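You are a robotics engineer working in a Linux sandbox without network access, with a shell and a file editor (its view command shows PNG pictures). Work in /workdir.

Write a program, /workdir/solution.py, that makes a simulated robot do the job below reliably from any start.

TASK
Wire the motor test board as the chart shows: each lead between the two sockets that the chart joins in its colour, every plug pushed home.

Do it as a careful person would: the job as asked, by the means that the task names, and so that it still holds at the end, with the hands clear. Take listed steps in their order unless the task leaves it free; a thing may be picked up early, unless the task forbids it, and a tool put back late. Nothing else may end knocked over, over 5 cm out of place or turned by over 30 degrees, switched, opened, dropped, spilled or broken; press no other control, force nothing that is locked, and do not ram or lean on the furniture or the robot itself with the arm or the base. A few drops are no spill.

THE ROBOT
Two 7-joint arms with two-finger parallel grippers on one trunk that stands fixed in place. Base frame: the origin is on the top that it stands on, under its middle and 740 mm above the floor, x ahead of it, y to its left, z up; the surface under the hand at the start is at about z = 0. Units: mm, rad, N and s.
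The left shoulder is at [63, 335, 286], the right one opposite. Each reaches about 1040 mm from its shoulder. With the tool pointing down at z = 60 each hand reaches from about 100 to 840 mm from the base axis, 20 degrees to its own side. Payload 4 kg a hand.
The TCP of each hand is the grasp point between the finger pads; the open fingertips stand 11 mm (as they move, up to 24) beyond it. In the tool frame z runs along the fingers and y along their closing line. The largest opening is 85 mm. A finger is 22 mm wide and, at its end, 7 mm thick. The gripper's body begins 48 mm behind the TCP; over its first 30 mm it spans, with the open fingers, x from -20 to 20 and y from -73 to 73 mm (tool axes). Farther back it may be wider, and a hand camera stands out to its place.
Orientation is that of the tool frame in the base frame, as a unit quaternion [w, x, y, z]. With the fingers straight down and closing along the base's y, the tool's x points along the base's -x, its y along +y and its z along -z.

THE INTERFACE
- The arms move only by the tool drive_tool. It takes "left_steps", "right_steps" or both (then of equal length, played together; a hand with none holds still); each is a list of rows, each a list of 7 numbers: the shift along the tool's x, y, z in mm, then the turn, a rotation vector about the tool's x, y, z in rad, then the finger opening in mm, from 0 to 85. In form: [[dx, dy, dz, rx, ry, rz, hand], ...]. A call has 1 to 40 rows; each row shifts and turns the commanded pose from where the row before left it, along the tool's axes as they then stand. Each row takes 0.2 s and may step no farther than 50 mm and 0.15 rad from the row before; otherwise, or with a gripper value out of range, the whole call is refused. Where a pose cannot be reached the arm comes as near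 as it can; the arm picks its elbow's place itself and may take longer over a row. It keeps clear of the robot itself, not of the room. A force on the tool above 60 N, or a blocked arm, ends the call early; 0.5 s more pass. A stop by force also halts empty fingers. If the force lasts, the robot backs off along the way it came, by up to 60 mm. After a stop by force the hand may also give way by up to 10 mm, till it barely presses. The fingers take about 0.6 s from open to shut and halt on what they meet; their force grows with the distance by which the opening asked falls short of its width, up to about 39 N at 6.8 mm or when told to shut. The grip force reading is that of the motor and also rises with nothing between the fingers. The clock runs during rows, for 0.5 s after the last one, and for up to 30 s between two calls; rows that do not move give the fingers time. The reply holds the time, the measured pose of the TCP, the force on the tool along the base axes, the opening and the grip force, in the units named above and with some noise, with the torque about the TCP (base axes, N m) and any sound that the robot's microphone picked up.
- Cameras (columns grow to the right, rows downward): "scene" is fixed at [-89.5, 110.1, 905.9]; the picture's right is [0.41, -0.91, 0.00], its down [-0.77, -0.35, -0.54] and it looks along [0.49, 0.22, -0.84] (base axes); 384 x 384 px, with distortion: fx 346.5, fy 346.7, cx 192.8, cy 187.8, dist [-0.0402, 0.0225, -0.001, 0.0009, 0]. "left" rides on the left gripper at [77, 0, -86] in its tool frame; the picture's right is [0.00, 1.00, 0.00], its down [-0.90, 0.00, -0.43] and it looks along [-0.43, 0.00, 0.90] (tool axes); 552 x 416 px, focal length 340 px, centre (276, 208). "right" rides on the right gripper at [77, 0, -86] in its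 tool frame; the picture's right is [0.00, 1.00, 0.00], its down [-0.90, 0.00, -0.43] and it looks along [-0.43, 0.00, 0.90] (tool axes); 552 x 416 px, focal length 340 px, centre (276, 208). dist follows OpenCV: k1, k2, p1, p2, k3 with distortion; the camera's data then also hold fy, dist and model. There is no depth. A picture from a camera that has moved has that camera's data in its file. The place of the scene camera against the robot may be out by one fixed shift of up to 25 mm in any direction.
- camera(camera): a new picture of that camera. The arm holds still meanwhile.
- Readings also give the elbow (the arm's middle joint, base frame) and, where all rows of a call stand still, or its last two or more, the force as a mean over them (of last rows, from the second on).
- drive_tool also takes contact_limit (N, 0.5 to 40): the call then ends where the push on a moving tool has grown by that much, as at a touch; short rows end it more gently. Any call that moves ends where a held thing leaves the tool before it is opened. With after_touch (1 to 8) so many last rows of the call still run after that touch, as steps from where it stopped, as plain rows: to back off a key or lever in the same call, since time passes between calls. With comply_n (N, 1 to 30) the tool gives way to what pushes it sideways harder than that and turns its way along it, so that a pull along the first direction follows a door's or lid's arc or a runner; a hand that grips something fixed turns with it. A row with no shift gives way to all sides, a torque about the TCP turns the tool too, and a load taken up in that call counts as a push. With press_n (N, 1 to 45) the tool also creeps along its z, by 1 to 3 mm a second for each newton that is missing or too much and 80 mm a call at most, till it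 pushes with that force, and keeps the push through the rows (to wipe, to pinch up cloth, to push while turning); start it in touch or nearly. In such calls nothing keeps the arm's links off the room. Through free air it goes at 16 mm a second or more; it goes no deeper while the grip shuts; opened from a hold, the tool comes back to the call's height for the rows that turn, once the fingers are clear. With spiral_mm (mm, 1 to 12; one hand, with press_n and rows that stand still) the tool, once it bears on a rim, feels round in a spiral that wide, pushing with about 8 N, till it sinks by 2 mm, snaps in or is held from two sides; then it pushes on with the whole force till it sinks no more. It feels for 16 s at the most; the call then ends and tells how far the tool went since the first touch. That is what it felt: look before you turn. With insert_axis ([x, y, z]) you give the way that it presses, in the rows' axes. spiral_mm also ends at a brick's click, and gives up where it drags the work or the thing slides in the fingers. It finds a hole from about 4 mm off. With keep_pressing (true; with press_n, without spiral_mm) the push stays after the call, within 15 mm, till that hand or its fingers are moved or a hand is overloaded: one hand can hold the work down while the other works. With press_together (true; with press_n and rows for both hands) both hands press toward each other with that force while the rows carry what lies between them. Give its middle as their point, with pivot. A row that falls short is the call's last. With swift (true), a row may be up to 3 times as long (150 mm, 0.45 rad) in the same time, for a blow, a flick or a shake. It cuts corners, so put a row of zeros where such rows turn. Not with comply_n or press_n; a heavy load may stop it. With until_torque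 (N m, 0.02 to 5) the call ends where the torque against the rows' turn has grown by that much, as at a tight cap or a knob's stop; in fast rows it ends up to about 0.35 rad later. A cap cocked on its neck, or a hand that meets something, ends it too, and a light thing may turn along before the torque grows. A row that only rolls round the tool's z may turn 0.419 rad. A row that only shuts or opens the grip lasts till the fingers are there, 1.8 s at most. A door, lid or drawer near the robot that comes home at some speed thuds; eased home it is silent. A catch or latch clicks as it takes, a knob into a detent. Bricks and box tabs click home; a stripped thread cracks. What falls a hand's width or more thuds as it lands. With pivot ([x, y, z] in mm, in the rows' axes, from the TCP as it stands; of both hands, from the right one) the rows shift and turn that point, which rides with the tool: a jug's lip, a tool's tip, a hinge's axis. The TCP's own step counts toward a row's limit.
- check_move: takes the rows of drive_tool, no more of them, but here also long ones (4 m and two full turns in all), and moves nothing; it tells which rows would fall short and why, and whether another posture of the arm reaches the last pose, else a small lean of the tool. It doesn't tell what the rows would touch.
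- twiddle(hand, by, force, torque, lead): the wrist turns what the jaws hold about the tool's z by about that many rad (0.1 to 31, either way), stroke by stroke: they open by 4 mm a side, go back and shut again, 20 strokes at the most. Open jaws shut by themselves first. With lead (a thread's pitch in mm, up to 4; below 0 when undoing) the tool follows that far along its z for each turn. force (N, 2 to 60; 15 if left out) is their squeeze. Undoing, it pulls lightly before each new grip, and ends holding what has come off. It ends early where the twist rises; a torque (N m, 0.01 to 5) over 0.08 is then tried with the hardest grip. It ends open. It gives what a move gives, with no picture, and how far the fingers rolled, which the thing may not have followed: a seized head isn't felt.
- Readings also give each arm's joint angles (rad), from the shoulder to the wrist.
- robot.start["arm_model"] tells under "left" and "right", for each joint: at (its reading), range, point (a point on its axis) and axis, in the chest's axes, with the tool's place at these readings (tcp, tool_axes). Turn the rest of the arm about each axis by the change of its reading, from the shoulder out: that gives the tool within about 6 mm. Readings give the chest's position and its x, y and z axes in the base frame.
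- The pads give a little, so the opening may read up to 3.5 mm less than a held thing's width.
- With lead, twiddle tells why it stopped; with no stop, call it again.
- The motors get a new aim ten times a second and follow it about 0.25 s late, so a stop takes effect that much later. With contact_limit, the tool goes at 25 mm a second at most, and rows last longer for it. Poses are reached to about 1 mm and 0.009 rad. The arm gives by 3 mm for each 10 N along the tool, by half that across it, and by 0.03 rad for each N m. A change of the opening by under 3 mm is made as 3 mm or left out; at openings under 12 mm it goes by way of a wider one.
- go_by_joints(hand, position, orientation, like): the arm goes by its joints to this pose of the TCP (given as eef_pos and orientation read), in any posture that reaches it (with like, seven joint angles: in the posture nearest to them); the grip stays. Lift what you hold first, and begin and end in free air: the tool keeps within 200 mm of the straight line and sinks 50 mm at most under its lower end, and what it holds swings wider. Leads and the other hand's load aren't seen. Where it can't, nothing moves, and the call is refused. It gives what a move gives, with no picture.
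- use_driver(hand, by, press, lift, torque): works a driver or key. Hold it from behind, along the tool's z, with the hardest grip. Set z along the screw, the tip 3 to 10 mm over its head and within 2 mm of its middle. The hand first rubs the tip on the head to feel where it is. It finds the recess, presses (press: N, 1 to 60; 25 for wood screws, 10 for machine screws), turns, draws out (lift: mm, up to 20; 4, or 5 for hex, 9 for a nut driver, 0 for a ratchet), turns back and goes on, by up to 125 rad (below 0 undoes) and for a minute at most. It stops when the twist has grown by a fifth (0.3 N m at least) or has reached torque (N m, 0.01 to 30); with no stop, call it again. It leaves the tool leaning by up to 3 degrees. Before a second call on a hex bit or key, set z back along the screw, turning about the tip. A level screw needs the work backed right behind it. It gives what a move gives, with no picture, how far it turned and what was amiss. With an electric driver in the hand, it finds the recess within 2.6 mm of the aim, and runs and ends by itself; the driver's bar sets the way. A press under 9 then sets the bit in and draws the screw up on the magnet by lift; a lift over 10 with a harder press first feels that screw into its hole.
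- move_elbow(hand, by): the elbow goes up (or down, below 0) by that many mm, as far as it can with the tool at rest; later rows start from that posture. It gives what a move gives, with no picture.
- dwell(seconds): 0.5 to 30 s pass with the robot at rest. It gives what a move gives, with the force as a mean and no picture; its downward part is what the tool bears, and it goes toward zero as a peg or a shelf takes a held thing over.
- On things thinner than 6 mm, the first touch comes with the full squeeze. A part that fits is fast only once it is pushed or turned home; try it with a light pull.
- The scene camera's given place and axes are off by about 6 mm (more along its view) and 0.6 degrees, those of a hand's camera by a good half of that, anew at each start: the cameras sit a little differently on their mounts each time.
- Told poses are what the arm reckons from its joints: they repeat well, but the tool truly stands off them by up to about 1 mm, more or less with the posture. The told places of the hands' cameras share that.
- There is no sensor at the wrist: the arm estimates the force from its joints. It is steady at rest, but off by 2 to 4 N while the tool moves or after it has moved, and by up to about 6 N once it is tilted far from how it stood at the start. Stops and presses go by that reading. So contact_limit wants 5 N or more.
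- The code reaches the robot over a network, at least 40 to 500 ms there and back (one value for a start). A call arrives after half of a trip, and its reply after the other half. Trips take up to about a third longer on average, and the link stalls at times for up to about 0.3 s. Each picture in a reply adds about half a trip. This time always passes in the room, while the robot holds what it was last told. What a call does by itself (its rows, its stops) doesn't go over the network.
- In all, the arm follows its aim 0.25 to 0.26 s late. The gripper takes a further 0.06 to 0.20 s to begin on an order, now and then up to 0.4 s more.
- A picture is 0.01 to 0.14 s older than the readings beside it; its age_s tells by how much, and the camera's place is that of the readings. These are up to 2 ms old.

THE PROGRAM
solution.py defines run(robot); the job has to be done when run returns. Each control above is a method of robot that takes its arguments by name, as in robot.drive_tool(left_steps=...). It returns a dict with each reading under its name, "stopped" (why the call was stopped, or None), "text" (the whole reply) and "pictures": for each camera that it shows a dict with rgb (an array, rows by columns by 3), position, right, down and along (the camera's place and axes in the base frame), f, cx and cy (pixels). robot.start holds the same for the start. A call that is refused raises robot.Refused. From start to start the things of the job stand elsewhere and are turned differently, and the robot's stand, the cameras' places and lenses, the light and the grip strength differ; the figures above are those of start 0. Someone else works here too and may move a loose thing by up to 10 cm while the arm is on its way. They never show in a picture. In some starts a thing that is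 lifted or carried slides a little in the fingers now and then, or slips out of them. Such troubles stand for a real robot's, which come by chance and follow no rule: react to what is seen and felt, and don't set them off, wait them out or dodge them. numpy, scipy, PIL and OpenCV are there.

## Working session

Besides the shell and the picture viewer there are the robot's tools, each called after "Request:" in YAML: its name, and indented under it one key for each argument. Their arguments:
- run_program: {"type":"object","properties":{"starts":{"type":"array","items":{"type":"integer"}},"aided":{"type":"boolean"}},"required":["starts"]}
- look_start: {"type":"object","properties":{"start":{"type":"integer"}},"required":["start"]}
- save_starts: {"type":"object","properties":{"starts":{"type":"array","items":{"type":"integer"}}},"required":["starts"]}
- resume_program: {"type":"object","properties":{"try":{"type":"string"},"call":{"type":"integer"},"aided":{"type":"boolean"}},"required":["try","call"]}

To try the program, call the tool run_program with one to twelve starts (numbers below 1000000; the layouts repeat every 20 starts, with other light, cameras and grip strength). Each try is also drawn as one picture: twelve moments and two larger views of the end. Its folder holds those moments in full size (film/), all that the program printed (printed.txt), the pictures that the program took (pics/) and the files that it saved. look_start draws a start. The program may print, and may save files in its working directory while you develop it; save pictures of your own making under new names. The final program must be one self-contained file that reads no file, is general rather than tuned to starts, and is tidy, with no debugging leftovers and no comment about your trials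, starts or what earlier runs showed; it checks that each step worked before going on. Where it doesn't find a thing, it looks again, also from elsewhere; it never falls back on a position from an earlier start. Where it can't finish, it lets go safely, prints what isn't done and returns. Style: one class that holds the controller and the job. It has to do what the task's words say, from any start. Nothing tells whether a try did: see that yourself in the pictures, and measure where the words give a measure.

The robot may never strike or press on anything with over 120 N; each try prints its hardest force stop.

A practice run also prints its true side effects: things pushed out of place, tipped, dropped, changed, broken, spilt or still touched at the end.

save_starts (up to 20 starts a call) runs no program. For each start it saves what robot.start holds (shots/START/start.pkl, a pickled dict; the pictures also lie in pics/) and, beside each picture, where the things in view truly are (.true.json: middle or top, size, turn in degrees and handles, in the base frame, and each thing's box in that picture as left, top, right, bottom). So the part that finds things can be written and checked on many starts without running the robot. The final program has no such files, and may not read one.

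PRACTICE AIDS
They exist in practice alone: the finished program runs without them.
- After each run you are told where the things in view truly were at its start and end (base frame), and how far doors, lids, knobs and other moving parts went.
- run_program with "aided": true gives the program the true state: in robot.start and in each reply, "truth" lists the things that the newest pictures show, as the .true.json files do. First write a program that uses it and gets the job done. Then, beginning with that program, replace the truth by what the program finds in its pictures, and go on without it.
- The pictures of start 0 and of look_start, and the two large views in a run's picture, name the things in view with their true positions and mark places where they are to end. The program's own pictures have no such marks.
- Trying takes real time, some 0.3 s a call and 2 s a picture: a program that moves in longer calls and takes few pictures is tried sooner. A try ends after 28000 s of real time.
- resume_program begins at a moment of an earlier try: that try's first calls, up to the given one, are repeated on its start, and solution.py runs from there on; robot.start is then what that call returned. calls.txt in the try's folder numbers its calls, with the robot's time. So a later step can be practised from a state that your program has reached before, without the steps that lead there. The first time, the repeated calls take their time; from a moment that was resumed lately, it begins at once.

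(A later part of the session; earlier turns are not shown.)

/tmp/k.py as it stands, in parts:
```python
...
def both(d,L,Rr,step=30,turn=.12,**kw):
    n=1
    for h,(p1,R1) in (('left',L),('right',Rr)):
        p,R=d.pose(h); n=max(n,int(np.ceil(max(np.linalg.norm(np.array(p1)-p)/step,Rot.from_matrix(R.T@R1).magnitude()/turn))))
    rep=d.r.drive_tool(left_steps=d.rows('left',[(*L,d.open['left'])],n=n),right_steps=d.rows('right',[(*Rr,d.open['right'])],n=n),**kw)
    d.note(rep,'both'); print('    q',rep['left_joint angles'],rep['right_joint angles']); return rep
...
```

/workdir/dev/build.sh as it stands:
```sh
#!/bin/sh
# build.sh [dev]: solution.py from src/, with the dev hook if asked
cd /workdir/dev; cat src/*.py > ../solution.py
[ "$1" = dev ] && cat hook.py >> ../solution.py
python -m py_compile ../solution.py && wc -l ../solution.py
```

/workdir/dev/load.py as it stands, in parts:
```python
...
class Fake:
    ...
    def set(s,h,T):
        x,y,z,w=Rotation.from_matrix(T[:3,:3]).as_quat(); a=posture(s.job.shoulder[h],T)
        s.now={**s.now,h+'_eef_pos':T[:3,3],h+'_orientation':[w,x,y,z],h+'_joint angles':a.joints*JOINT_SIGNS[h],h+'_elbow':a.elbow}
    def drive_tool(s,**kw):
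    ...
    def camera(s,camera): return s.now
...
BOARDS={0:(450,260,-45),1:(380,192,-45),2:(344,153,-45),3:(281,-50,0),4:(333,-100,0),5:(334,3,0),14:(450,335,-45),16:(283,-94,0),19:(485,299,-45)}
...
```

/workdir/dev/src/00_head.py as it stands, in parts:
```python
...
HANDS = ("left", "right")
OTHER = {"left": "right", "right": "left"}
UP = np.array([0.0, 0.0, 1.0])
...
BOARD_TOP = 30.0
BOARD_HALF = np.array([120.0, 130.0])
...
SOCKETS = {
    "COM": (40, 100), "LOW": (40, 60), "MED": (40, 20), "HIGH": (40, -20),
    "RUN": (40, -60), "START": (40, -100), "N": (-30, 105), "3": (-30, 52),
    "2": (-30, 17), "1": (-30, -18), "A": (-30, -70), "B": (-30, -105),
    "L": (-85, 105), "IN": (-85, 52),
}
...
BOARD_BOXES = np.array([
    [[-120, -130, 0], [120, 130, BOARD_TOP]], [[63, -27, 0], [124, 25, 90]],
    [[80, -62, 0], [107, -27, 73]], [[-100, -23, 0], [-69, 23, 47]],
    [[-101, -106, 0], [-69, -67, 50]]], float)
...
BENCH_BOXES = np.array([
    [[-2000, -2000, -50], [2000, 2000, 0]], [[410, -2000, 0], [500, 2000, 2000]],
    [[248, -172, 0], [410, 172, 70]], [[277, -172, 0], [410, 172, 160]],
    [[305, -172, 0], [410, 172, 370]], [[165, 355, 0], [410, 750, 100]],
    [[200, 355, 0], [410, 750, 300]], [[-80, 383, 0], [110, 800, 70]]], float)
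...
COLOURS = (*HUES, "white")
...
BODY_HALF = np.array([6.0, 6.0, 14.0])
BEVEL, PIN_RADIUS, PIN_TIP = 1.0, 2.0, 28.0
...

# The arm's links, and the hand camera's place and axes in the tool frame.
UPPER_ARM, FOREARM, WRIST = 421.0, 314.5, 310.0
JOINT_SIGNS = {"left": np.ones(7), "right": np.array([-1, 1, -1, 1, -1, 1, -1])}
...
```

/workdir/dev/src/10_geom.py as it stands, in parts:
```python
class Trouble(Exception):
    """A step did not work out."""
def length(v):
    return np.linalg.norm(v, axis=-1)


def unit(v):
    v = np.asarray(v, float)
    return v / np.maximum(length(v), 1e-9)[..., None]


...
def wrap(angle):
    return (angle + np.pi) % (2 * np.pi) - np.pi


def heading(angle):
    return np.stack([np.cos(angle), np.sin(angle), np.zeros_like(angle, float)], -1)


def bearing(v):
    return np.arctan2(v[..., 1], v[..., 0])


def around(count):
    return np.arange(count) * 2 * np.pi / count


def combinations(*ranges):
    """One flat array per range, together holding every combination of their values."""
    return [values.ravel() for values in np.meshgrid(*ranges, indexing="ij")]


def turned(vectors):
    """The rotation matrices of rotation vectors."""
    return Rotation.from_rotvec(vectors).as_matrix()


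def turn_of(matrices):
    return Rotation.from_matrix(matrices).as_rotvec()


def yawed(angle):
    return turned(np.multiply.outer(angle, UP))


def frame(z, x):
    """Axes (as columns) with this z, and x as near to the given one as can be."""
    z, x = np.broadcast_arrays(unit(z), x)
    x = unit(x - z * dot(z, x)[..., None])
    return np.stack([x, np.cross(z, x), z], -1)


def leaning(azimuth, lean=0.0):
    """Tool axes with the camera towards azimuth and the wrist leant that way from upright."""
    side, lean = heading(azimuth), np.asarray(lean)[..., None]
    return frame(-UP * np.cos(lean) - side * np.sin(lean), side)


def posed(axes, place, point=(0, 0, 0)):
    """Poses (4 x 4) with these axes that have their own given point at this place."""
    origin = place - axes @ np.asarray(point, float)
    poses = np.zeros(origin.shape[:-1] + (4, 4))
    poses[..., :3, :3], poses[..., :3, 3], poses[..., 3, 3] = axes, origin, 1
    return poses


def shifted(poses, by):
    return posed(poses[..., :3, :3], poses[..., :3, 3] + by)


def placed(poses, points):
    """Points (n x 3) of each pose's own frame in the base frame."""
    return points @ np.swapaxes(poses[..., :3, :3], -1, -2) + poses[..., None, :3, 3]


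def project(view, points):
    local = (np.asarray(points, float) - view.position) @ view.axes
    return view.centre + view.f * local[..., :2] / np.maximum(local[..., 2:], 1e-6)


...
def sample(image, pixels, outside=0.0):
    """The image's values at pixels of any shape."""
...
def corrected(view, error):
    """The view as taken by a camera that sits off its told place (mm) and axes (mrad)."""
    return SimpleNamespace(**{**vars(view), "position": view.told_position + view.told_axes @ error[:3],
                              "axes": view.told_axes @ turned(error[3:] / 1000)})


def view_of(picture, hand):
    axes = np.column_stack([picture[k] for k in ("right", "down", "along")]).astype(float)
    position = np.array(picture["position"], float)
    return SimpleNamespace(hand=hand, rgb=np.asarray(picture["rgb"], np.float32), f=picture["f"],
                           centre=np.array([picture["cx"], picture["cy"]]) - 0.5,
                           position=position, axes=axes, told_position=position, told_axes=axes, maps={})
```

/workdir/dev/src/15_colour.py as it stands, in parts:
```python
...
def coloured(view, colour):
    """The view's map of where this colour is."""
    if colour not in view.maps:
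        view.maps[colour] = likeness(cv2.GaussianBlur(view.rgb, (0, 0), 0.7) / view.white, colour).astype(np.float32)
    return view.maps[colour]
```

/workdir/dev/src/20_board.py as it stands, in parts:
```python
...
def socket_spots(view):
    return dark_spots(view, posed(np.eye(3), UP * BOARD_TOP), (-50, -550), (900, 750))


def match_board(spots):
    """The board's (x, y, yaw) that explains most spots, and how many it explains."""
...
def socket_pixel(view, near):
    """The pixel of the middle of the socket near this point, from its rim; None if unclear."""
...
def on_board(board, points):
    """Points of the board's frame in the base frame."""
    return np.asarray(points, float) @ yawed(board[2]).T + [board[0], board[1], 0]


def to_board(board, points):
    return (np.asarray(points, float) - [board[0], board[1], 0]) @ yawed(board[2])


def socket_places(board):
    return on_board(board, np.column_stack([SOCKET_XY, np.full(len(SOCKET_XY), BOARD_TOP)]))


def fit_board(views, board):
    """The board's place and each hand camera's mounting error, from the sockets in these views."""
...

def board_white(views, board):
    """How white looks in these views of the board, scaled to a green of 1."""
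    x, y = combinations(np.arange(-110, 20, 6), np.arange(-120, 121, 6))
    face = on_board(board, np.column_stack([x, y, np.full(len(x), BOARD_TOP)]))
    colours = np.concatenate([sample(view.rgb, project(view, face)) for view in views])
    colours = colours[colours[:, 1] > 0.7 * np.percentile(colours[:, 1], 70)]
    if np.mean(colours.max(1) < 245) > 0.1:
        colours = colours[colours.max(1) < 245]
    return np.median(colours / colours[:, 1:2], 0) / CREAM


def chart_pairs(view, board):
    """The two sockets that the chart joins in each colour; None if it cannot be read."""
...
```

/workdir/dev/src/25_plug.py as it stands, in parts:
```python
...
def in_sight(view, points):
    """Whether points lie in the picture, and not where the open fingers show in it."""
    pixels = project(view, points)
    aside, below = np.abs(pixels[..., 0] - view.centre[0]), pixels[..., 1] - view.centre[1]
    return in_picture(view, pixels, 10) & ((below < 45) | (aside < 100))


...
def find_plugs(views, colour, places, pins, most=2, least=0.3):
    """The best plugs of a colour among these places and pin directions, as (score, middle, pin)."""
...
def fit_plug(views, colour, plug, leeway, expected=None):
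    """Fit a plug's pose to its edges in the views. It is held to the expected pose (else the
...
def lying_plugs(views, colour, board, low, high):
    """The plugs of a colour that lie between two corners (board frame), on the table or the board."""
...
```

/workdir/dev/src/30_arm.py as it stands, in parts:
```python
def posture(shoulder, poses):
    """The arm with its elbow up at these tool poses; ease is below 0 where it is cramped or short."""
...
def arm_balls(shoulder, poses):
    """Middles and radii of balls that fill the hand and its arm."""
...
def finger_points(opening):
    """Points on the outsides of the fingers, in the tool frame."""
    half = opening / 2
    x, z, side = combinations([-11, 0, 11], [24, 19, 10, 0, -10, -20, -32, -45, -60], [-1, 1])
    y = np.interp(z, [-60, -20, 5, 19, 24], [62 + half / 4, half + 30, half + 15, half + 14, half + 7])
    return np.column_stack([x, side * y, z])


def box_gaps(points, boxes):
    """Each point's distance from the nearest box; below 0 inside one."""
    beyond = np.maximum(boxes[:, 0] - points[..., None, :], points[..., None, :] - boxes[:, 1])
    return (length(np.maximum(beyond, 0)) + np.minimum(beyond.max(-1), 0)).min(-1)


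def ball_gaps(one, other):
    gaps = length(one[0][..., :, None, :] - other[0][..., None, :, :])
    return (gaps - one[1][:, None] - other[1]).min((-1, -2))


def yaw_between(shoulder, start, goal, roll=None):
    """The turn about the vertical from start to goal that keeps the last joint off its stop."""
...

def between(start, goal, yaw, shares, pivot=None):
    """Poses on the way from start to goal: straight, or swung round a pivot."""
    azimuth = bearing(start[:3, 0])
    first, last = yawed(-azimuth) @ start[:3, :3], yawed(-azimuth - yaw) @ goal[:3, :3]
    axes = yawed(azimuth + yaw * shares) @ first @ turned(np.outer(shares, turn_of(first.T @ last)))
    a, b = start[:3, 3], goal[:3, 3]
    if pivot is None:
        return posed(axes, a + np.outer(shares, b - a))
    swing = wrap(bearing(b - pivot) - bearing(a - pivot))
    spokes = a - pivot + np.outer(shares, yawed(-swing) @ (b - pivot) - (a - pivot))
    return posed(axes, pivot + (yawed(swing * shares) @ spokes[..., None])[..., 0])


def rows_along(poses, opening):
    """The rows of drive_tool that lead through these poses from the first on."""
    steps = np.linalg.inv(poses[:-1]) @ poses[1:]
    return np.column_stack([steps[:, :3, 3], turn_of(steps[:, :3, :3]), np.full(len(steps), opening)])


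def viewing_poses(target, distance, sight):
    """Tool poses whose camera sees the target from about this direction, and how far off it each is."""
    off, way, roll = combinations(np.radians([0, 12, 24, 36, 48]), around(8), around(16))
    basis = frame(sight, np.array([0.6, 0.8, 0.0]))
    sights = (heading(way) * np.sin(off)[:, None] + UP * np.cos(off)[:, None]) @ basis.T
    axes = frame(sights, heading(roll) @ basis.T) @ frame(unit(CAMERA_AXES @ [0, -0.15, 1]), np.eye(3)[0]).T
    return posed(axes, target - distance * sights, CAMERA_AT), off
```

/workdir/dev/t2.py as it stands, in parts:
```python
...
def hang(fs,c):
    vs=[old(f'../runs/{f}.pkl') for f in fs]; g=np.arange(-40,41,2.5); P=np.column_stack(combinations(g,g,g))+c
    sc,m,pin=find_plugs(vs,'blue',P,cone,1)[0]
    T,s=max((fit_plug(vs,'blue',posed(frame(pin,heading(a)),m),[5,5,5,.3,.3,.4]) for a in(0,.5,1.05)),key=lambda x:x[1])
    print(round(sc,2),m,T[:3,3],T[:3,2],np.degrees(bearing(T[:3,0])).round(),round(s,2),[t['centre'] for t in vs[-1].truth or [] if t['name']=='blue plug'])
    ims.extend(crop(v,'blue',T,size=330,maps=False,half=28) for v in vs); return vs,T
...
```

```bash
cd /workdir/dev; python - <<'E'
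def sub(f,a,b):
    s=open(f).read(); assert a in s,(f,a); open(f,'w').write(s.replace(a,b,1))
sub('src/00_head.py','''# The arm's links''','''# A plug is held pin down at a slant to the fingers, so that its cable clears the palm.
SLANT = np.radians(28)
GRIP_POINT = np.array([-1.5, 0.0, 21.0])
FINGERTIP = np.array([11.0, 0.0, 24.5])
# Stations of a hand about the place where a plug hangs: turn and lean (degrees), outwards and up (mm).
HANG_HEIGHT = 80.0
HOLD_FLAT, HOLD_UPRIGHT = (0, 0, 70, 220), (0, 5, 35, 178)
ABREAST, LET_GO = (0, 25, 70, 120), (0, 40, 65, 45)
WATCH = ((18, 35, 88, 87), (-18, 35, 88, 87))
REACH_IN = ((20, 28, 11, 18), (-20, 28, 11, 18), (0, 55, 18, 11))

# The arm's links''')
s=open('src/30_arm.py').read()
a=s.index('def between('); b=s.index('def rows_along(')
s=s[:a]+'''def yaw_tied(start, goal, pivots):
    """The turn about the vertical that keeps the back of the hand, and its cable, towards a pivot."""
    ends = np.array([start, goal])
    outwards = bearing(ends[:, :3, 3] - pivots)
    return wrap(np.diff(outwards)[0]) + np.diff(wrap(bearing(ends[:, :3, 0]) - outwards))[0]


def between(start, goal, yaw, shares, pivots=None):
    """Poses on the way from start to goal: straight, or swung round a pivot (its first and last place)."""
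    azimuth = bearing(start[:3, 0])
    first, last = yawed(-azimuth) @ start[:3, :3], yawed(-azimuth - yaw) @ goal[:3, :3]
    axes = yawed(azimuth + yaw * shares) @ first @ turned(np.outer(shares, turn_of(first.T @ last)))
    a, b = start[:3, 3], goal[:3, 3]
    if pivots is None:
        return posed(axes, a + np.outer(shares, b - a))
    a, b = a - pivots[0], b - pivots[1]
    swing = wrap(bearing(b) - bearing(a))
    spokes = (yawed(swing * shares) @ (a + np.outer(shares, yawed(-swing) @ b - a))[..., None])[..., 0]
    return posed(axes, pivots[0] + np.outer(shares, pivots[1] - pivots[0]) + spokes)


'''+s[b:]+'''

def station(centre, azimuth, turn, lean, out, up):
    side = azimuth + np.radians(turn)
    return posed(leaning(side, np.radians(lean)), centre + heading(side) * out + UP * up)


def backed(poses, by):
    """These tool poses, drawn back along the fingers."""
    return shifted(poses, -by * poses[..., :3, 2])


def holding(slant, middle):
    """A plug's poses in the tool frame, with its pin slanted from the fingers towards the camera."""
    return posed(turned(np.multiply.outer(slant, [0, 1, 0])), middle)


def slant_of(hold):
    return np.arctan2(hold[0, 2], hold[2, 2])


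def insertable(hold):
    """Whether a plug held like this sits firmly and can go home before the fingers meet the board."""
    across, _, along = (FINGERTIP - hold[:3, 3]) @ hold[:3, :3]
    return abs(slant_of(hold) - SLANT) < 0.28 and 2 < along < BODY_HALF[2] - 1.2 and 2 < across < 17


def crowded(gaps, need, want):
    """A cost for clearances: 0 from the wanted one on, 100 or more below the needed one."""
    return np.maximum(1 - gaps / want, 0) + 100 * (gaps < need) * (1 + (need - gaps) / want)
'''
open('src/30_arm.py','w').write(s)

open('src/25_plug.py','a').write('''

def hanging_plug(views, colour, centre):
    """The pose of the plug that hangs near this place; None if none is seen."""
    span = np.arange(-84, 85, 4)
    places = centre + np.column_stack(combinations(span, span, np.arange(-52, 61, 4)))
    tilt, way = combinations(np.radians([15, 30, 45]), around(10))
    pins = np.vstack([-UP, heading(way) * np.sin(tilt)[:, None] - UP * np.cos(tilt)[:, None]])
    for _, middle, pin in find_plugs(views, colour, places, pins, most=1, least=0.45):
        rolled = posed(frame(pin, heading(np.radians([0, 30, 60]))), middle)
        fits = [fit_plug(views, colour, plug, [5, 5, 5, 0.25, 0.25, 0.3]) for plug in rolled]
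        return max(fits, key=lambda fit: fit[1])[0]
    return None


def plug_height(views, colour, socket, azimuths):
    """How far a plug that stands in a socket is from home, its pose, and the support for that."""
    azimuths, heights = combinations(azimuths, [0, 4, 8, 13])
    starts = posed(frame(-UP, heading(azimuths)), socket + np.outer(BODY_HALF[2] + heights, UP))
    fits = [fit_plug(views, colour, plug, [0.3, 0.3, 3, 0.02, 0.02, 0.2]) for plug in starts]
    plug, support = max(fits, key=lambda fit: fit[1])
    return plug[2, 3] - socket[2] - BODY_HALF[2], plug, support


def strangers(view, colour, plug):
    """The share of the ground on and beside a lying plug that other leads take up."""
    y, z = combinations(np.arange(-22, 23, 2), np.arange(-14, 15, 2))
    pixels = project(view, placed(plug, np.column_stack([0 * y, y, z])))
    return np.mean(np.max([sample(coloured(view, other), pixels) for other in COLOURS if other != colour], 0) > 0.5)
''')
sub('src/20_board.py','''def board_white(''','''def board_shift(view, board):
    """How far the sockets in a close view stand off their reckoned places."""
    places = socket_places(board)
    places = places[length(places - view.position) < 220]
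    sightings = [(place, pixel) for place in places if (pixel := socket_pixel(view, place)) is not None]
    if not sightings:
        return np.zeros(3)
    places, pixels = map(np.array, zip(*sightings))
    return least_squares(lambda shift: np.append((project(view, places + shift) - pixels) / 0.5, shift / 0.8),
                         np.zeros(3), loss="soft_l1").x


def board_white(''')
E
cat > src/80_class.py <<'E'


class Wiring:
    """The robot's controller, and the job of wiring the board."""

    def __init__(self, robot):
        self.robot = robot
        self.now = robot.start
        chest, axes = np.array(self.now["chest position"]), np.array(self.now["chest axes"])
        self.shoulder = {h: chest + np.array(self.now["arm_model"][h]["point"][1]) @ axes for h in HANDS}
        self.opening = {hand: 85.0 for hand in HANDS}
        self.camera_error = {hand: np.zeros(6) for hand in HANDS}
        self.white = {hand: np.ones(3) for hand in HANDS}
        self.rest_pose = {}
        self.board = None       # x, y and yaw
        self.chart = {}         # colour: its two sockets
        self.hang = None        # where plugs are passed between the hands, and the left hand's side of it
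        self.overview = []      # the latest views of the table
        self.colour = None      # the lead in work
        self.held = {}          # hand: the pose of its plug in the tool frame
        self.plugged = set()    # sockets that have their plug
        self.shunned = []       # places where a plug could not be picked up

    # Readings

    def pose(self, hand):
        w, x, y, z = self.now[f"{hand}_orientation"]
        return posed(Rotation.from_quat([x, y, z, w]).as_matrix(), np.array(self.now[f"{hand}_eef_pos"], float))

    def roll(self, hand):
        return self.now[f"{hand}_joint angles"][6] * JOINT_SIGNS[hand][6]

    def width(self, hand):
        return self.now[f"{hand}_gripper_width"]

    def picture(self, hand):
        picture = self.robot.camera(camera=hand)["pictures"][hand]
        view = corrected(view_of(picture, hand), self.camera_error[hand])
        view.white = self.white[hand]
        return view

    def socket(self, name):
        return on_board(self.board, [*SOCKETS[name], BOARD_TOP])

    def dangling(self, hand):
        """Whether a lead hangs free from this hand."""
        return list(self.held) == [hand] and not self.plugged & set(self.chart[self.colour])

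    # Planning

    def room(self, hand, poses, opening, floor=-1.0):
        """How far the hand and its arm are, at each pose, from the things that rise above a floor."""
        middles, radii = arm_balls(self.shoulder[hand], poses)
        trunk = (length(middles[..., :2]) - radii - 60).min(-1)
        if self.board is None:
            return trunk
        plugs = [[[x - 7, y - 7, 0], [x + 7, y + 7, BOARD_TOP + 36]] for x, y in map(SOCKETS.get, self.plugged)]
        boxes = np.concatenate([BOARD_BOXES, BENCH_BOXES, np.reshape(plugs, (-1, 2, 3))])
        boxes = boxes[boxes[:, 1, 2] > floor]
        bulk = box_gaps(to_board(self.board, middles), boxes) - radii
        fingers = box_gaps(to_board(self.board, placed(poses, finger_points(opening))), boxes)
        return np.minimum(trunk, np.minimum(bulk.min(-1), fingers.min(-1)))

    def apart(self, poses):
        """How far the two arms are from each other at these poses (one or many a hand)."""
        return ball_gaps(*(arm_balls(self.shoulder[hand], poses[hand]) for hand in HANDS))

    def awkward(self, hand, poses, opening, need=10.0, want=30.0, floor=-1.0):
        """A cost for each pose: 0 if easy and roomy, 100 or more if not to be used."""
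        return (crowded(posture(self.shoulder[hand], poses).ease, 0, 0.25)
                + crowded(self.room(hand, poses, opening, floor), need, want))

    def ways(self, goals, starts=None, step=40.0, gentle=False, curved=False, anchor=None):
        """Each hand's poses, row by row, from where it is (or from starts) to its goal. Two hands swing
        round their middle, and one round its anchor, so that the lead between them stays slack."""
        rolls = {hand: None if starts else self.roll(hand) for hand in goals}
        starts = starts or {hand: self.pose(hand) for hand in goals}
        if len(goals) == 2 or anchor is not None:
            pivots = np.array([np.mean([end[h][:3, 3] for h in goals], 0) if anchor is None else anchor
                               for end in (starts, goals)])
            swings = {h: (yaw_tied(starts[h], goals[h], pivots), pivots) for h in goals}
        else:
            swings = {h: (yaw_between(self.shoulder[h], starts[h], goals[h], rolls[h]),
                          [self.shoulder[h]] * 2 if curved else None) for h in goals}
        count = 1
        while True:
            shares = np.linspace(0, 1, count + 1)
            if gentle:
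                shares = (1 - np.cos(np.pi * shares)) / 2
            ways = {h: between(starts[h], goals[h], yaw, shares, pivots) for h, (yaw, pivots) in swings.items()}
            rows = np.concatenate([rows_along(way, 0) for way in ways.values()])
            excess = max(length(rows[:, :3]).max() / step, length(rows[:, 3:6]).max() / 0.145)
            if excess <= 1:
                return ways
            count = max(count + 1, int(count * excess))

    def ways_through(self, stops, **options):
        """The hands' ways from where they are through these stops (each a pose for every hand)."""
        ways = {hand: self.pose(hand)[None] for hand in stops[0]}
        for index, stop in enumerate(stops):
            if any(np.abs(stop[hand] - way[-1]).max() > 0.01 for hand, way in ways.items()):
                legs = self.ways(stop, stops[index - 1] if index else None, **options)
                ways = {hand: np.concatenate([way, legs[hand][1:]]) for hand, way in ways.items()}
        return ways

    def route(self, hand, goal):
        """The best way for one hand to a far pose, over whatever is between, and its cost."""
        start, other = self.pose(hand), self.pose(OTHER[hand])
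        options = []
        for height in (0, 150, 230, 320, 380, 440):
            stops = [shifted(pose, UP * max(height - pose[2, 3], 0)) for pose in (start, goal)] + [goal]
            way = self.ways_through([{hand: stop} for stop in stops], curved=True, gentle=self.dangling(hand))[hand]
            ends = np.minimum(length(way[:, :3, 3] - start[:3, 3]), length(way[:, :3, 3] - goal[:3, 3]))
            gaps = np.minimum(self.room(hand, way, self.opening[hand]), self.apart({hand: way, OTHER[hand]: other}))
            wanted = np.minimum(min(gaps[0], gaps[-1]) + ends / 4, 35)
            options.append((way, np.maximum(wanted - gaps, 0).max() + self.brushing(hand, way) / 2 + len(way) / 10
                            + 40 * np.maximum(-posture(self.shoulder[hand], way).ease, 0).max()
                            + 100 * (gaps.min() < min(gaps[0], gaps[-1], 0) - 1)))
        return min(options, key=lambda option: option[1])

    def brushing(self, hand, way):
        """How far the fingers, or a lead that hangs from them, dip among things as they move sideways."""
        if self.board is None or len(way) < 2:
            return 0.0
        lowest = way[:, :3, 3] - (60 * way[:, :3, 0] + 250 * UP if self.dangling(hand) else 25 * UP)
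        lowest = to_board(self.board, lowest)
        leads = [[[*-BOARD_HALF, 0], [*BOARD_HALF, 150 if self.plugged else 90]]]
        dips = np.maximum(30 - box_gaps(lowest[1:], np.concatenate([leads, BENCH_BOXES])), 0)
        return (dips * (length(np.diff(lowest[:, :2], axis=0)) > 8)).max()

    def hindrance(self, ways):
        """The cost of the worst pose along the ways of one hand or both."""
        poses = {hand: ways.get(hand, self.pose(hand)) for hand in HANDS}
        costs = [self.awkward(hand, way, 12, need=2, want=14, floor=BOARD_TOP) for hand, way in ways.items()]
        return (sum(costs) + crowded(self.apart(poses), 5, 25)).max()

    # Moving

    def drive(self, ways, **options):
        """Lead the hands along their ways; tells why the move was stopped, or None."""
        rows = {hand: rows_along(way, self.opening[hand]) for hand, way in ways.items()}
        for first in range(0, min(map(len, rows.values())), 40):
            self.now = self.robot.drive_tool(
                **{f"{hand}_steps": steps[first:first + 40].tolist() for hand, steps in rows.items()}, **options)
            if any(self.width(hand) < 8 for hand in self.held):
                raise Trouble("a plug has slipped from the fingers")
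            if self.now["stopped"]:
                return self.now["stopped"]
        return None

    def arrived(self, hand, goal):
        miss = np.linalg.inv(goal) @ self.pose(hand)
        return length(miss[:3, 3]) < 4 and length(turn_of(miss[:3, :3])) < 0.04

    def follow(self, ways):
        """Lead the hands along their ways, and see that they get to the end."""
        goals = {hand: way[-1] for hand, way in ways.items()}
        for _ in range(2):
            stopped = self.drive(ways)
            if stopped:
                raise Trouble(f"a move was stopped: {stopped}")
            if all(self.arrived(hand, goal) for hand, goal in goals.items()):
                return
            self.raise_elbows(goals)
            ways = self.ways(goals)
        raise Trouble("a hand fell short of its pose")

    def move(self, hand, goal, **options):
        self.follow(self.ways({hand: goal}, **options))

    def raise_elbows(self, hands):
        for hand in hands:
            sag = posture(self.shoulder[hand], self.pose(hand)).elbow[2] - self.now[f"{hand}_elbow"][2]
            if sag > 25:
                self.now = self.robot.move_elbow(hand=hand, by=float(sag))

    def travel(self, hand, goal):
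        """Take one hand to a far pose, and see that its elbow is up there."""
        if not self.arrived(hand, goal):
            way, cost = self.route(hand, goal)
            if cost >= 100:
                raise Trouble(f"no free way for the {hand} hand")
            self.drive({hand: way})
        self.raise_elbows([hand])
        arm = posture(self.shoulder[hand], goal)
        if length(self.now[f"{hand}_elbow"] - arm.elbow) > 120 or not self.arrived(hand, goal):
            self.settle(hand, goal)

    def settle(self, hand, goal):
        """Go by the joints to a pose nearby, into the posture with the elbow up."""
        x, y, z, w = Rotation.from_matrix(goal[:3, :3]).as_quat()
        like = posture(self.shoulder[hand], goal).joints * JOINT_SIGNS[hand]
        try:
            self.now = self.robot.go_by_joints(hand=hand, position=goal[:3, 3].tolist(),
                                               orientation=[w, x, y, z], like=like.tolist())
        except self.robot.Refused:
            pass
        if not self.arrived(hand, goal):
            raise Trouble(f"the {hand} hand cannot reach its pose")

    def grip(self, hand, opening):
        self.opening[hand] = float(opening)
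        if opening > 0:
            self.held.pop(hand, None)
        self.now = self.robot.drive_tool(**{f"{hand}_steps": [[0, 0, 0, 0, 0, 0, self.opening[hand]]]})

    def press(self, hand, force, **options):
        """Push straight down with this force."""
        down = -self.pose(hand)[2, :3]
        self.drive({hand: np.array([self.pose(hand)] * 7)}, press_n=force, insert_axis=down.tolist(), **options)

    def rest(self, hand):
        """Take the hand out of the way, high up on its own side."""
        if hand not in self.rest_pose:
            swing, radius, twist = combinations(np.radians(np.arange(-75, 76, 15)), [320, 400], [-1.6, 0, 1.6])
            places = self.shoulder[hand] + heading(swing) * radius[:, None] + UP * 70
            poses = posed(leaning(swing + twist), places)
            away = np.minimum(length(places[:, :2] - self.board[:2]), 520)
            costs = self.awkward(hand, poses, 85, 20, 60) - away / 300 + abs(twist) / 20
            self.rest_pose[hand] = poses[costs.argmin()]
        self.travel(hand, self.rest_pose[hand])

    def look(self, target, distance, sight=-UP, hands=HANDS, roll=None):
        """A picture of the target from about this direction, by the hand that has it easiest."""
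        poses, off = viewing_poses(target, distance, unit(sight))
        options = []
        for hand in hands:
            rolls = posture(self.shoulder[hand], poses).roll
            costs = (self.awkward(hand, poses, 85, 20, 60) + 2 * off + 100 * (poses[:, 2, 2] > -0.45)
                     + length(poses[:, :3, 3] - self.pose(hand)[:3, 3]) / 1500
                     + (np.abs(rolls - self.roll(hand)) / 8 if roll is None else np.abs(rolls - roll)))
            options.append((costs.min(), hand, poses[costs.argmin()]))
        cost, hand, pose = min(options, key=lambda option: option[0])
        if cost >= 100:
            raise Trouble("no pose to look from")
        if self.board is not None:
            self.rest(OTHER[hand])
        self.opening[hand] = 85.0
        self.travel(hand, pose)
        return self.picture(hand)

    # The board and the chart

    def find_board(self):
        """Find the board, and learn from its sockets how each hand's camera truly sits."""
        middle = sum(self.pose(hand)[:3, 3] for hand in HANDS) / 2 * [1, 1, 0]
        elsewhere = (self.look(middle + shift, 450, hands=[hand]) for shift, hand in (
            ([-130, 0, 0], HANDS[int(middle[1] < 0)]), ([-100, 220, 0], "left"), ([-100, -220, 0], "right"),
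            ([60, 120, 0], "left"), ([60, -120, 0], "right")))
        first = (view_of(self.robot.start["pictures"][hand], hand) for hand in HANDS)
        for view in itertools.chain(first, elsewhere):
            board, count = match_board(socket_spots(view))
            if count >= 9:
                self.board = board
                break
        else:
            raise Trouble("the board is not to be seen")
        target = on_board(self.board, [-15, 0, BOARD_TOP])
        views = {}
        for hand in HANDS:
            rolls = np.array([2.3, 0.8, -0.8, -2.3]) * (1 if self.roll(hand) > 0 else -1)
            views[hand] = [self.look(target, 290, hands=[hand], roll=roll) for roll in rolls]
        self.board, self.camera_error = fit_board(views["left"] + views["right"], self.board)
        self.white = {hand: board_white(views[hand], self.board) for hand in HANDS}

    def read_chart(self):
        for distance, aside, down in ((420, 0, 0.75), (380, 0.3, 0.6), (380, -0.3, 0.6), (340, 0, 0.5)):
            sight = yawed(self.board[2]) @ [1, aside, -down]
            self.chart = chart_pairs(self.look(on_board(self.board, [290, 0, 130]), distance, sight), self.board)
            if self.chart:
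                return
        raise Trouble("the chart cannot be read")
E
cat > src/85_pick.py <<'E'

    # Picking a lead up

    def survey(self):
        spots = ((-40, -240), (120, -240), (120, 260), (-40, 260))
        self.overview = [self.look(on_board(self.board, [x, y, 0]), 420) for x, y in spots]

    def best_pick(self, plugs, views, hands):
        """The best of the ways to take one of these lying plugs from above: cost, hand, tool pose and plug."""
        leans = np.radians([0, -18, 15])
        corner = FINGERTIP[0] * np.sin(np.abs(leans))
        depth = FINGERTIP[2] - (1.5 - corner) / np.cos(leans)
        holds = holding(np.pi / 2 + leans, np.column_stack([6 * np.sign(leans), 0 * leans, depth]))
        options = [(100, None, None, None)]
        for plug, hand in itertools.product(plugs, hands):
            middle = plug.pose[:3, 3]
            poses = posed(frame(plug.pose[:3, 2] * [1, 1, 0], UP), middle) @ np.linalg.inv(holds)
            floor = BOARD_TOP if middle[2] > BOARD_TOP else 0
            clutter = min(strangers(view, self.colour, plug.pose) for view in views if in_sight(view, middle))
            costs = (self.awkward(hand, poses, 22, 1, 20, floor) + self.awkward(hand, shifted(poses, 150 * UP), 85) / 2
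                     + 3 * np.abs(leans) + 25 * clutter + 8 * max(0.8 - plug.score, 0) + 8 * max(0.35 - plug.support, 0)
                     + 5 * sum(length(middle - place) < 20 for place in self.shunned))
            options.append((costs.min(), hand, poses[costs.argmin()], plug.pose))
        return min(options, key=lambda option: option[0])

    def plug_near(self, views, place, reach):
        """The lying plug of the lead in work that these views show near a place."""
        middle = to_board(self.board, place)[:2]
        plugs = [plug for plug in lying_plugs(views, self.colour, self.board, middle - reach, middle + reach)
                 if plug.score > 0.5]
        if not plugs:
            self.shunned.append(place)
            raise Trouble(f"the {self.colour} plug is not where it was seen")
        return max(plugs, key=lambda plug: plug.score + plug.support)

    def pick(self):
        """Take the lead by a plug from above, and lift it till it hangs."""
        if not self.overview:
            self.survey()
        plugs = lying_plugs(self.overview, self.colour, self.board, (-330, -480), (330, 480))
        _, hand, pose, plug = self.best_pick([plug for plug in plugs if plug.score > 0.45], self.overview, HANDS)
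        if hand is None:
            raise Trouble(f"no {self.colour} plug is seen within reach")
        self.rest(OTHER[hand])
        self.opening[hand] = 85.0
        for height, reach in ((150, 110), (45, 20)):
            self.travel(hand, shifted(pose, UP * height))
            views = [self.picture(hand)]
            _, _, pose, plug = self.best_pick([self.plug_near(views, plug[:3, 3], reach)], views, [hand])
            if pose is None:
                raise Trouble(f"the {self.colour} plug cannot be reached")
        self.opening[hand] = 22.0
        self.move(hand, shifted(pose, UP * 20), step=8)
        blocked = self.drive(self.ways({hand: pose}, step=4), contact_limit=9)
        if not blocked or self.pose(hand)[2, 3] < pose[2, 3] + 2:
            self.grip(hand, 0)
        if not 10 < self.width(hand) < 14:
            self.shunned.append(plug[:3, 3])
            self.grip(hand, 22)
            raise Trouble(f"the fingers missed the {self.colour} plug")
        self.held[hand] = np.linalg.inv(pose) @ plug
        lifted = posed(leaning(bearing(plug[:3, 2])), plug[:3, 3] - 100 * plug[:3, 2] + 290 * UP)
        self.follow(self.ways_through([{hand: shifted(pose, UP * 60)}, {hand: lifted}], step=25, gentle=True))

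    # Passing it between the hands

    def find_hanging_place(self):
        """Choose a place over the free table where both hands can hold, watch and take a plug."""
        x, y, azimuth = combinations(np.arange(-320, 201, 40), np.arange(-400, 401, 40), around(16))
        centres = on_board(self.board, np.column_stack([x, y, np.full(len(x), HANG_HEIGHT)]))
        ground = to_board(self.board, centres + np.multiply.outer([0, -140, 140], heading(azimuth))) * [1, 1, 0]
        gaps = box_gaps(ground, np.concatenate([BOARD_BOXES, BENCH_BOXES[1:]]))
        costs = np.hypot(x, y) / 200 + crowded(gaps[0], 60, 100) + crowded(gaps[1:], -999, 60).sum(0) / 2

        def poses(hand, stand):
            return station(centres[costs < 100], azimuth[costs < 100] + np.pi * (hand == "right"), *stand)

        for stand, hand in itertools.product((*REACH_IN, *WATCH, HOLD_FLAT, HOLD_UPRIGHT, ABREAST), HANDS):
            costs[costs < 100] += self.awkward(hand, poses(hand, stand), 85) / 2
        for stand, hand in itertools.product((*REACH_IN, *WATCH), HANDS):
            pair = {hand: poses(hand, stand), OTHER[hand]: poses(OTHER[hand], HOLD_FLAT)}
            costs[costs < 100] += crowded(self.apart(pair), 5, 30) / 4
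        self.hang = centres[costs.argmin()], azimuth[costs.argmin()]

    def stand(self, hand, stand):
        return station(self.hang[0], self.hang[1] + np.pi * (hand == "right"), *stand)

    def watch(self, hand):
        """Look at the hanging plug from two sides in turn till it is still; gives its pose and the last views."""
        views, last = [], None
        for stand in WATCH * 7:
            self.travel(hand, self.stand(hand, stand))
            views = [*views[-1:], self.picture(hand)]
            plug = hanging_plug(views, self.colour, self.hang[0]) if len(views) == 2 else None
            if plug is not None and last is not None and length(plug[:3, 3] - last[:3, 3]) < 2:
                return plug, views
            last = plug
        raise Trouble(f"no {self.colour} plug is seen to hang still")

    def reach_for(self, hand, plug):
        """The best tool pose for taking a hanging plug pin down."""
        turn, slant = combinations(np.radians(np.arange(-60, 61, 5)), SLANT + np.radians([0, 6, 12]))
        side = heading(bearing(self.stand(hand, ABREAST)[:3, 0]) + turn)
        faces = posed(frame(plug[:3, 2], side), plug[:3, 3])
        poses = faces @ np.linalg.inv(holding(slant, GRIP_POINT))
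        askew = np.abs(wrap(4 * bearing(faces[:, :3, 0] @ plug[:3, :3]))) / 4
        gaps = self.apart({hand: poses, OTHER[hand]: self.pose(OTHER[hand])})
        costs = (self.awkward(hand, poses, 85) + self.awkward(hand, backed(poses, 30), 85) + crowded(gaps, 5, 20)
                 + 8 * askew ** 2 + np.abs(turn) + 5 * (slant - SLANT))
        if costs.min() >= 100:
            raise Trouble(f"the hanging {self.colour} plug cannot be reached")
        return poses[costs.argmin()]

    def take(self, hand):
        """Take the plug that hangs from the other hand, pin down."""
        holder = OTHER[hand]
        self.opening[hand] = 85.0
        flat = slant_of(self.held[holder]) > 1
        self.travel(holder, self.stand(holder, HOLD_FLAT if flat else HOLD_UPRIGHT))
        plug, views = self.watch(hand)
        self.move(hand, backed(self.reach_for(hand, plug), 30), step=25)
        plug, _ = fit_plug([*views, self.picture(hand)], self.colour, plug, [3, 3, 3, 0.15, 0.15, 0.2])
        self.move(hand, self.reach_for(hand, plug), step=10)
        self.picture(hand)
        self.grip(hand, 0)
        if not 10 < self.width(hand) < 13.5:
            self.grip(hand, 85)
            raise Trouble(f"the fingers missed the hanging {self.colour} plug")
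        hold = np.linalg.inv(self.pose(hand)) @ plug
        self.held[hand] = holding(slant_of(hold), hold[:3, 3] * [1, 0, 1])
        self.check_hold(hand, self.picture(hand))

    def check_hold(self, hand, view):
        """See how the plug sits in the fingers now."""
        expected = self.pose(hand) @ self.held[hand]
        plug, _ = fit_plug([view], self.colour, expected, [0.7, 0.7, 2, 0.02, 0.03, 0.02])
        self.held[hand] = np.linalg.inv(self.pose(hand)) @ plug

    def high(self, poses):
        """These poses of both hands, lifted together over the plugged leads if they are by the board."""
        places = to_board(self.board, [pose[:3, 3] for pose in poses.values()])
        near = np.all(np.abs(places[:, :2]) < BOARD_HALF + 20, 1).any()
        return {hand: shifted(pose, UP * near * max(200 - places[:, 2].min(), 0)) for hand, pose in poses.items()}

    def come_abreast(self):
        poses = {hand: self.pose(hand) for hand in HANDS}
        self.follow(self.ways_through([self.high(poses), {hand: self.stand(hand, ABREAST) for hand in HANDS}], step=25))

    def hand_over(self, hand):
        """Let this hand's plug go, so that it hangs from the other hand."""
        self.come_abreast()
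        goals = {hand: self.stand(hand, LET_GO), OTHER[hand]: self.stand(OTHER[hand], HOLD_UPRIGHT)}
        self.follow(self.ways(goals, step=25))
        self.grip(hand, 85)
        self.move(hand, backed(self.pose(hand), 50), step=15)
E
cat > src/90_job.py <<'E'

    # Plugging it in

    def seats(self, hand, socket, hold):
        """Tool poses all round that have the held plug home in a socket, and what each costs."""
        plugs = posed(frame(-UP, heading(around(36))), self.socket(socket) + UP * BODY_HALF[2])
        poses = plugs @ np.linalg.inv(hold)
        return poses, self.awkward(hand, poses, 22, 1, 14, BOARD_TOP) + self.awkward(hand, backed(poses, 60), 22, 1, 14)

    def waiting_poses(self, seat):
        """Poses behind or beside a hand at its seat, for the hand with the lead's other plug; and their costs."""
        aside, slope, turn, lean = combinations(np.radians(np.arange(-90, 91, 30)), np.radians([25, 40, 55]),
                                                np.radians(np.arange(-90, 91, 30)), np.radians([15, 32]))
        way = bearing(seat[:3, 0]) + np.pi + aside
        places = placed(seat, GRIP_POINT[None]) + 130 * (heading(way) * np.cos(slope)[:, None] + np.outer(np.sin(slope), UP))
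        return posed(leaning(way + turn, lean), places, GRIP_POINT), (aside ** 2 + turn ** 2) / 3 + abs(slope - 0.7)

    def plan_first(self, sockets):
        """Which hand plugs into which socket first, and both hands' ways to just above there."""
        options = []
        for hand, (first, second) in itertools.product(HANDS, (sockets, sockets[::-1])):
            other = OTHER[hand]
            seats, seat_costs = self.seats(hand, first, self.held[hand])
            later, later_costs = self.seats(other, second, self.held[other])
            outwards = bearing(self.socket(second) - self.socket(first))
            later_costs += wrap(bearing(later[:, :3, 0]) - outwards) ** 2 / 4
            for index in np.argsort(seat_costs)[:18:2]:
                waits, costs = self.waiting_poses(seats[index])
                turns = np.abs(wrap(bearing(later[:, :3, 0]) - bearing(waits[:, None, :3, 0])))
                costs += (seat_costs[index] + (later_costs + turns / 3).min(1) + self.awkward(other, waits, 12)
                          + crowded(self.apart({hand: seats[index], other: waits}), 10, 40)
                          + length(waits[:, :3, 3] - self.socket(second)) / 150)
                options += [(costs[i], hand, first, seats[index], waits[i]) for i in np.argsort(costs)[:3]]
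        plans = []
        for cost, hand, socket, seat, wait in sorted(options, key=lambda option: option[0]):
            if plans and cost > min(plan[0] for plan in plans):
                break
            goals = {hand: shifted(seat, UP * 20), OTHER[hand]: wait}
            top = self.high({hand: shifted(seat, UP * 50), OTHER[hand]: wait})
            ways = self.ways_through([top, goals], step=25)
            plans.append((cost + self.hindrance(ways) / 2 + len(ways[hand]) / 40, hand, socket, ways))
        return min(plans, key=lambda plan: plan[0])

    def plug_first(self, sockets):
        self.come_abreast()
        cost, hand, socket, ways = self.plan_first(sockets)
        if cost >= 50:
            raise Trouble(f"no way to bring the {self.colour} lead to its sockets")
        self.follow(ways)
        self.insert(hand, socket)

    def plug_second(self, hand, socket, first):
        """Bring the remaining plug round the first one to its socket."""
        self.rest(OTHER[hand])
        anchor = self.socket(first)
        rise = np.sqrt(140 ** 2 - length(self.socket(socket) - anchor) ** 2)
        seats, costs = self.seats(hand, socket, self.held[hand])
        costs += wrap(bearing(seats[:, :3, 0]) - bearing(self.socket(socket) - anchor)) ** 2 / 4
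        plans = []
        for index in np.argsort(costs)[:14]:
            stops = [{hand: shifted(seats[index], UP * height)} for height in (rise, 20)]
            ways = self.ways_through(stops, step=15, anchor=anchor)
            plans.append((costs[index] + self.hindrance(ways) / 2 + len(ways[hand]) / 20, ways))
        cost, ways = min(plans, key=lambda plan: plan[0])
        if cost >= 50:
            raise Trouble(f"no way to bring the {self.colour} plug to {socket}")
        self.follow(ways)
        self.insert(hand, socket)

    def aim(self, hand, socket):
        """Set the held plug upright with its tip just over the socket; gives where the socket is seen."""
        for _ in range(3):
            view = self.picture(hand)
            self.check_hold(hand, view)
            if not insertable(self.held[hand]):
                raise Trouble(f"the {self.colour} plug has shifted in the fingers")
            place = self.socket(socket) + board_shift(view, self.board)
            plug = self.pose(hand) @ self.held[hand]
            wanted = posed(frame(-UP, plug[:3, 0]), place + UP * (PIN_TIP + 5))
            self.move(hand, wanted @ np.linalg.inv(self.held[hand]), step=10)
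            if length((placed(plug, UP[None] * PIN_TIP)[0] - place)[:2]) < 1.5:
                break
        return place

    def insert(self, hand, socket):
        """Set the plug into the socket below it, push it home and let go."""
        self.raise_elbows([hand])
        place = self.aim(hand, socket)
        if self.drive(self.ways({hand: shifted(self.pose(hand), -10 * UP)}, step=2), contact_limit=6):
            self.press(hand, 15, spiral_mm=5)
        for force in (22, 32, 42):
            self.press(hand, force)
            view = self.picture(hand)
            place = self.socket(socket) + board_shift(view, self.board)
            proud, _, _ = plug_height([view], self.colour, place, [bearing(self.pose(hand)[:3, 0])])
            if proud > 10:
                raise Trouble(f"the {self.colour} plug has not found socket {socket}")
            if proud < 1:
                break
        self.grip(hand, 22)
        self.plugged.add(socket)
        self.move(hand, backed(self.pose(hand), 50), step=12)
        self.picture(hand)

    # The job

    def advance(self):
        """Do the next step with the lead in work."""
        sockets = self.chart[self.colour]
        done = [socket for socket in sockets if socket in self.plugged]
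        unfit = [hand for hand, hold in self.held.items() if not insertable(hold)]
        if not self.held:
            if done:
                raise RuntimeError("unplug")
            self.pick()
        elif done:
            self.plug_second(*self.held, *set(sockets) - set(done), *done)
        elif len(self.held) == 1:
            self.take(OTHER[next(iter(self.held))])
        elif unfit:
            self.hand_over(unfit[0])
        else:
            self.plug_first(sockets)

    def regroup(self):
        """After a trouble: see what the hands still hold, and bring them clear."""
        self.overview = []
        for hand in HANDS:
            if self.opening[hand] == 0 and self.width(hand) < 8:
                self.grip(hand, 22)
        for hand in HANDS:
            if self.pose(hand)[2, 3] < 100:
                self.drive(self.ways({hand: backed(self.pose(hand), 30)}, step=10))

    def wire(self, colour):
        self.colour, self.shunned = colour, []
        troubles = 0
        while troubles < 5 and not self.plugged >= set(self.chart[colour]):
            try:
                self.advance()
            except Trouble as trouble:
                print(f"{trouble}; trying again")
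                troubles += 1
                self.regroup()

    def work(self):
        self.find_board()
        self.read_chart()
        self.find_hanging_place()
        for colour in sorted(self.chart, key=lambda c: max(abs(SOCKETS[s][1] - 17) for s in self.chart[c])):
            self.wire(colour)
        for hand in HANDS:
            self.rest(hand)
E
./build.sh
```

```text
1252 ../solution.py
```

```bash
cd /workdir/dev; cat > t_plan.py <<'E'
from load import *
CH=dict(blue=['COM','N'],white=['LOW','1'],yellow=['MED','2'],red=['HIGH','3'],purple=['RUN','B'],green=['START','A'],brown=['L','IN'])
class F2(Fake):
    def move_elbow(s,**k): return s.now
    def go_by_joints(s,hand,position,orientation,like):
        w,x,y,z=orientation; s.set(hand,posed(Rotation.from_quat([x,y,z,w]).as_matrix(),np.array(position))); return s.now
class J(Wiring):
    def width(s,h): return 12
    def insert(s,hand,socket):
        T=s.pose(hand); s.o+=f" {hand[0]}:{socket} az{np.degrees(wrap(bearing(T[:3,0])-s.board[2])):.0f}"
        s.move(hand,shifted(T,-20*UP)); s.grip(hand,22); s.plugged.add(socket); s.move(hand,backed(s.pose(hand),50))
    def plan_first(s,so):
        t=time.time(); r=super().plan_first(so); w=r[3][OTHER[r[1]]][-1]; d=to_board(s.board,w[:3,3])-to_board(s.board,r[3][r[1]][-1][:3,3])
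        s.o+=f" c{r[0]:.1f} n{len(r[3]['left'])} {time.time()-t:.0f}s wait{d.round().astype(int)} az{np.degrees(wrap(bearing(w[:3,0])-s.board[2])):.0f}"; return r
for n in map(int,sys.argv[1:]):
    r=F2(n); j=J(r); r.job=j; j.board=np.array(BOARDS[n],float)*[1,1,np.pi/180]; j.chart=CH
    t=time.time(); j.find_hanging_place(); print(n,BOARDS[n],'hang',to_board(j.board,j.hang[0]),j.hang[0],np.degrees(j.hang[1]),f'{time.time()-t:.1f}s')
    for c in sorted(j.chart, key=lambda c: max(abs(SOCKETS[s][1] - 17) for s in j.chart[c])):
        j.colour=c; j.o=c
        for h in HANDS: r.set(h,j.stand(h,ABREAST)); j.held[h]=holding(SLANT,GRIP_POINT); j.opening[h]=0
        try:
            j.advance(); j.advance()
        except Trouble as e: j.o+=' TROUBLE '+str(e); j.plugged|=set(CH[c])
        print('  ',j.o)
E
python t_plan.py 3 19
```

```text
3 (281, -50, 0) hang [ 160. -200.   80.] [ 441. -250.   80.] 90.0 0.6s
   yellow c4.8 n16 1s wait[  36 -110   63] az-40 l:2 az50 r:MED az150
   red c5.8 n18 2s wait[  29 -109   66] az-70 l:3 az50 TROUBLE no way to bring the red plug to HIGH
   white c2.5 n19 2s wait[ 29 109  66] az70 r:1 az-50 l:LOW az60
   blue c3.0 n19 2s wait[  17 -115   63] az-50 l:N az40 r:COM az30
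   brown c3.8 n19 2s wait[  20 -110   63] az-20 l:IN az40 r:L az90
   green c2.8 n15 2s wait[  21 -118   63] az-50 l:A az70 r:START az-50
   purple c5.8 n16 2s wait[-10 112  66] az90 r:B az-30 l:RUN az-130
19 (485, 299, -45) hang [  80. -200.   80.] [400.15 101.01  80.  ] 90.0 0.7s
   yellow c2.9 n14 1s wait[ 90 -82  63] az-45 l:MED az165 r:2 az-65
   red c3.7 n16 1s wait[ 87 -87  63] az-45 l:3 az135 TROUBLE no way to bring the red plug to HIGH
   white c2.1 n18 2s wait[-16 115  66] az95 r:1 az-55 l:LOW az95
   blue c4.9 n17 2s wait[  71 -101   63] az-55 l:COM az125 TROUBLE no way to bring the blue plug to N
   brown c2.8 n20 2s wait[  17 -121   63] az-55 l:L az95 r:IN az-55
   green c1.8 n13 2s wait[  51 -109   63] az-35 l:A az85 r:START az-35
   purple c4.2 n11 2s wait[ 86 -78  66] az-45 l:RUN az165 r:B az-35
```

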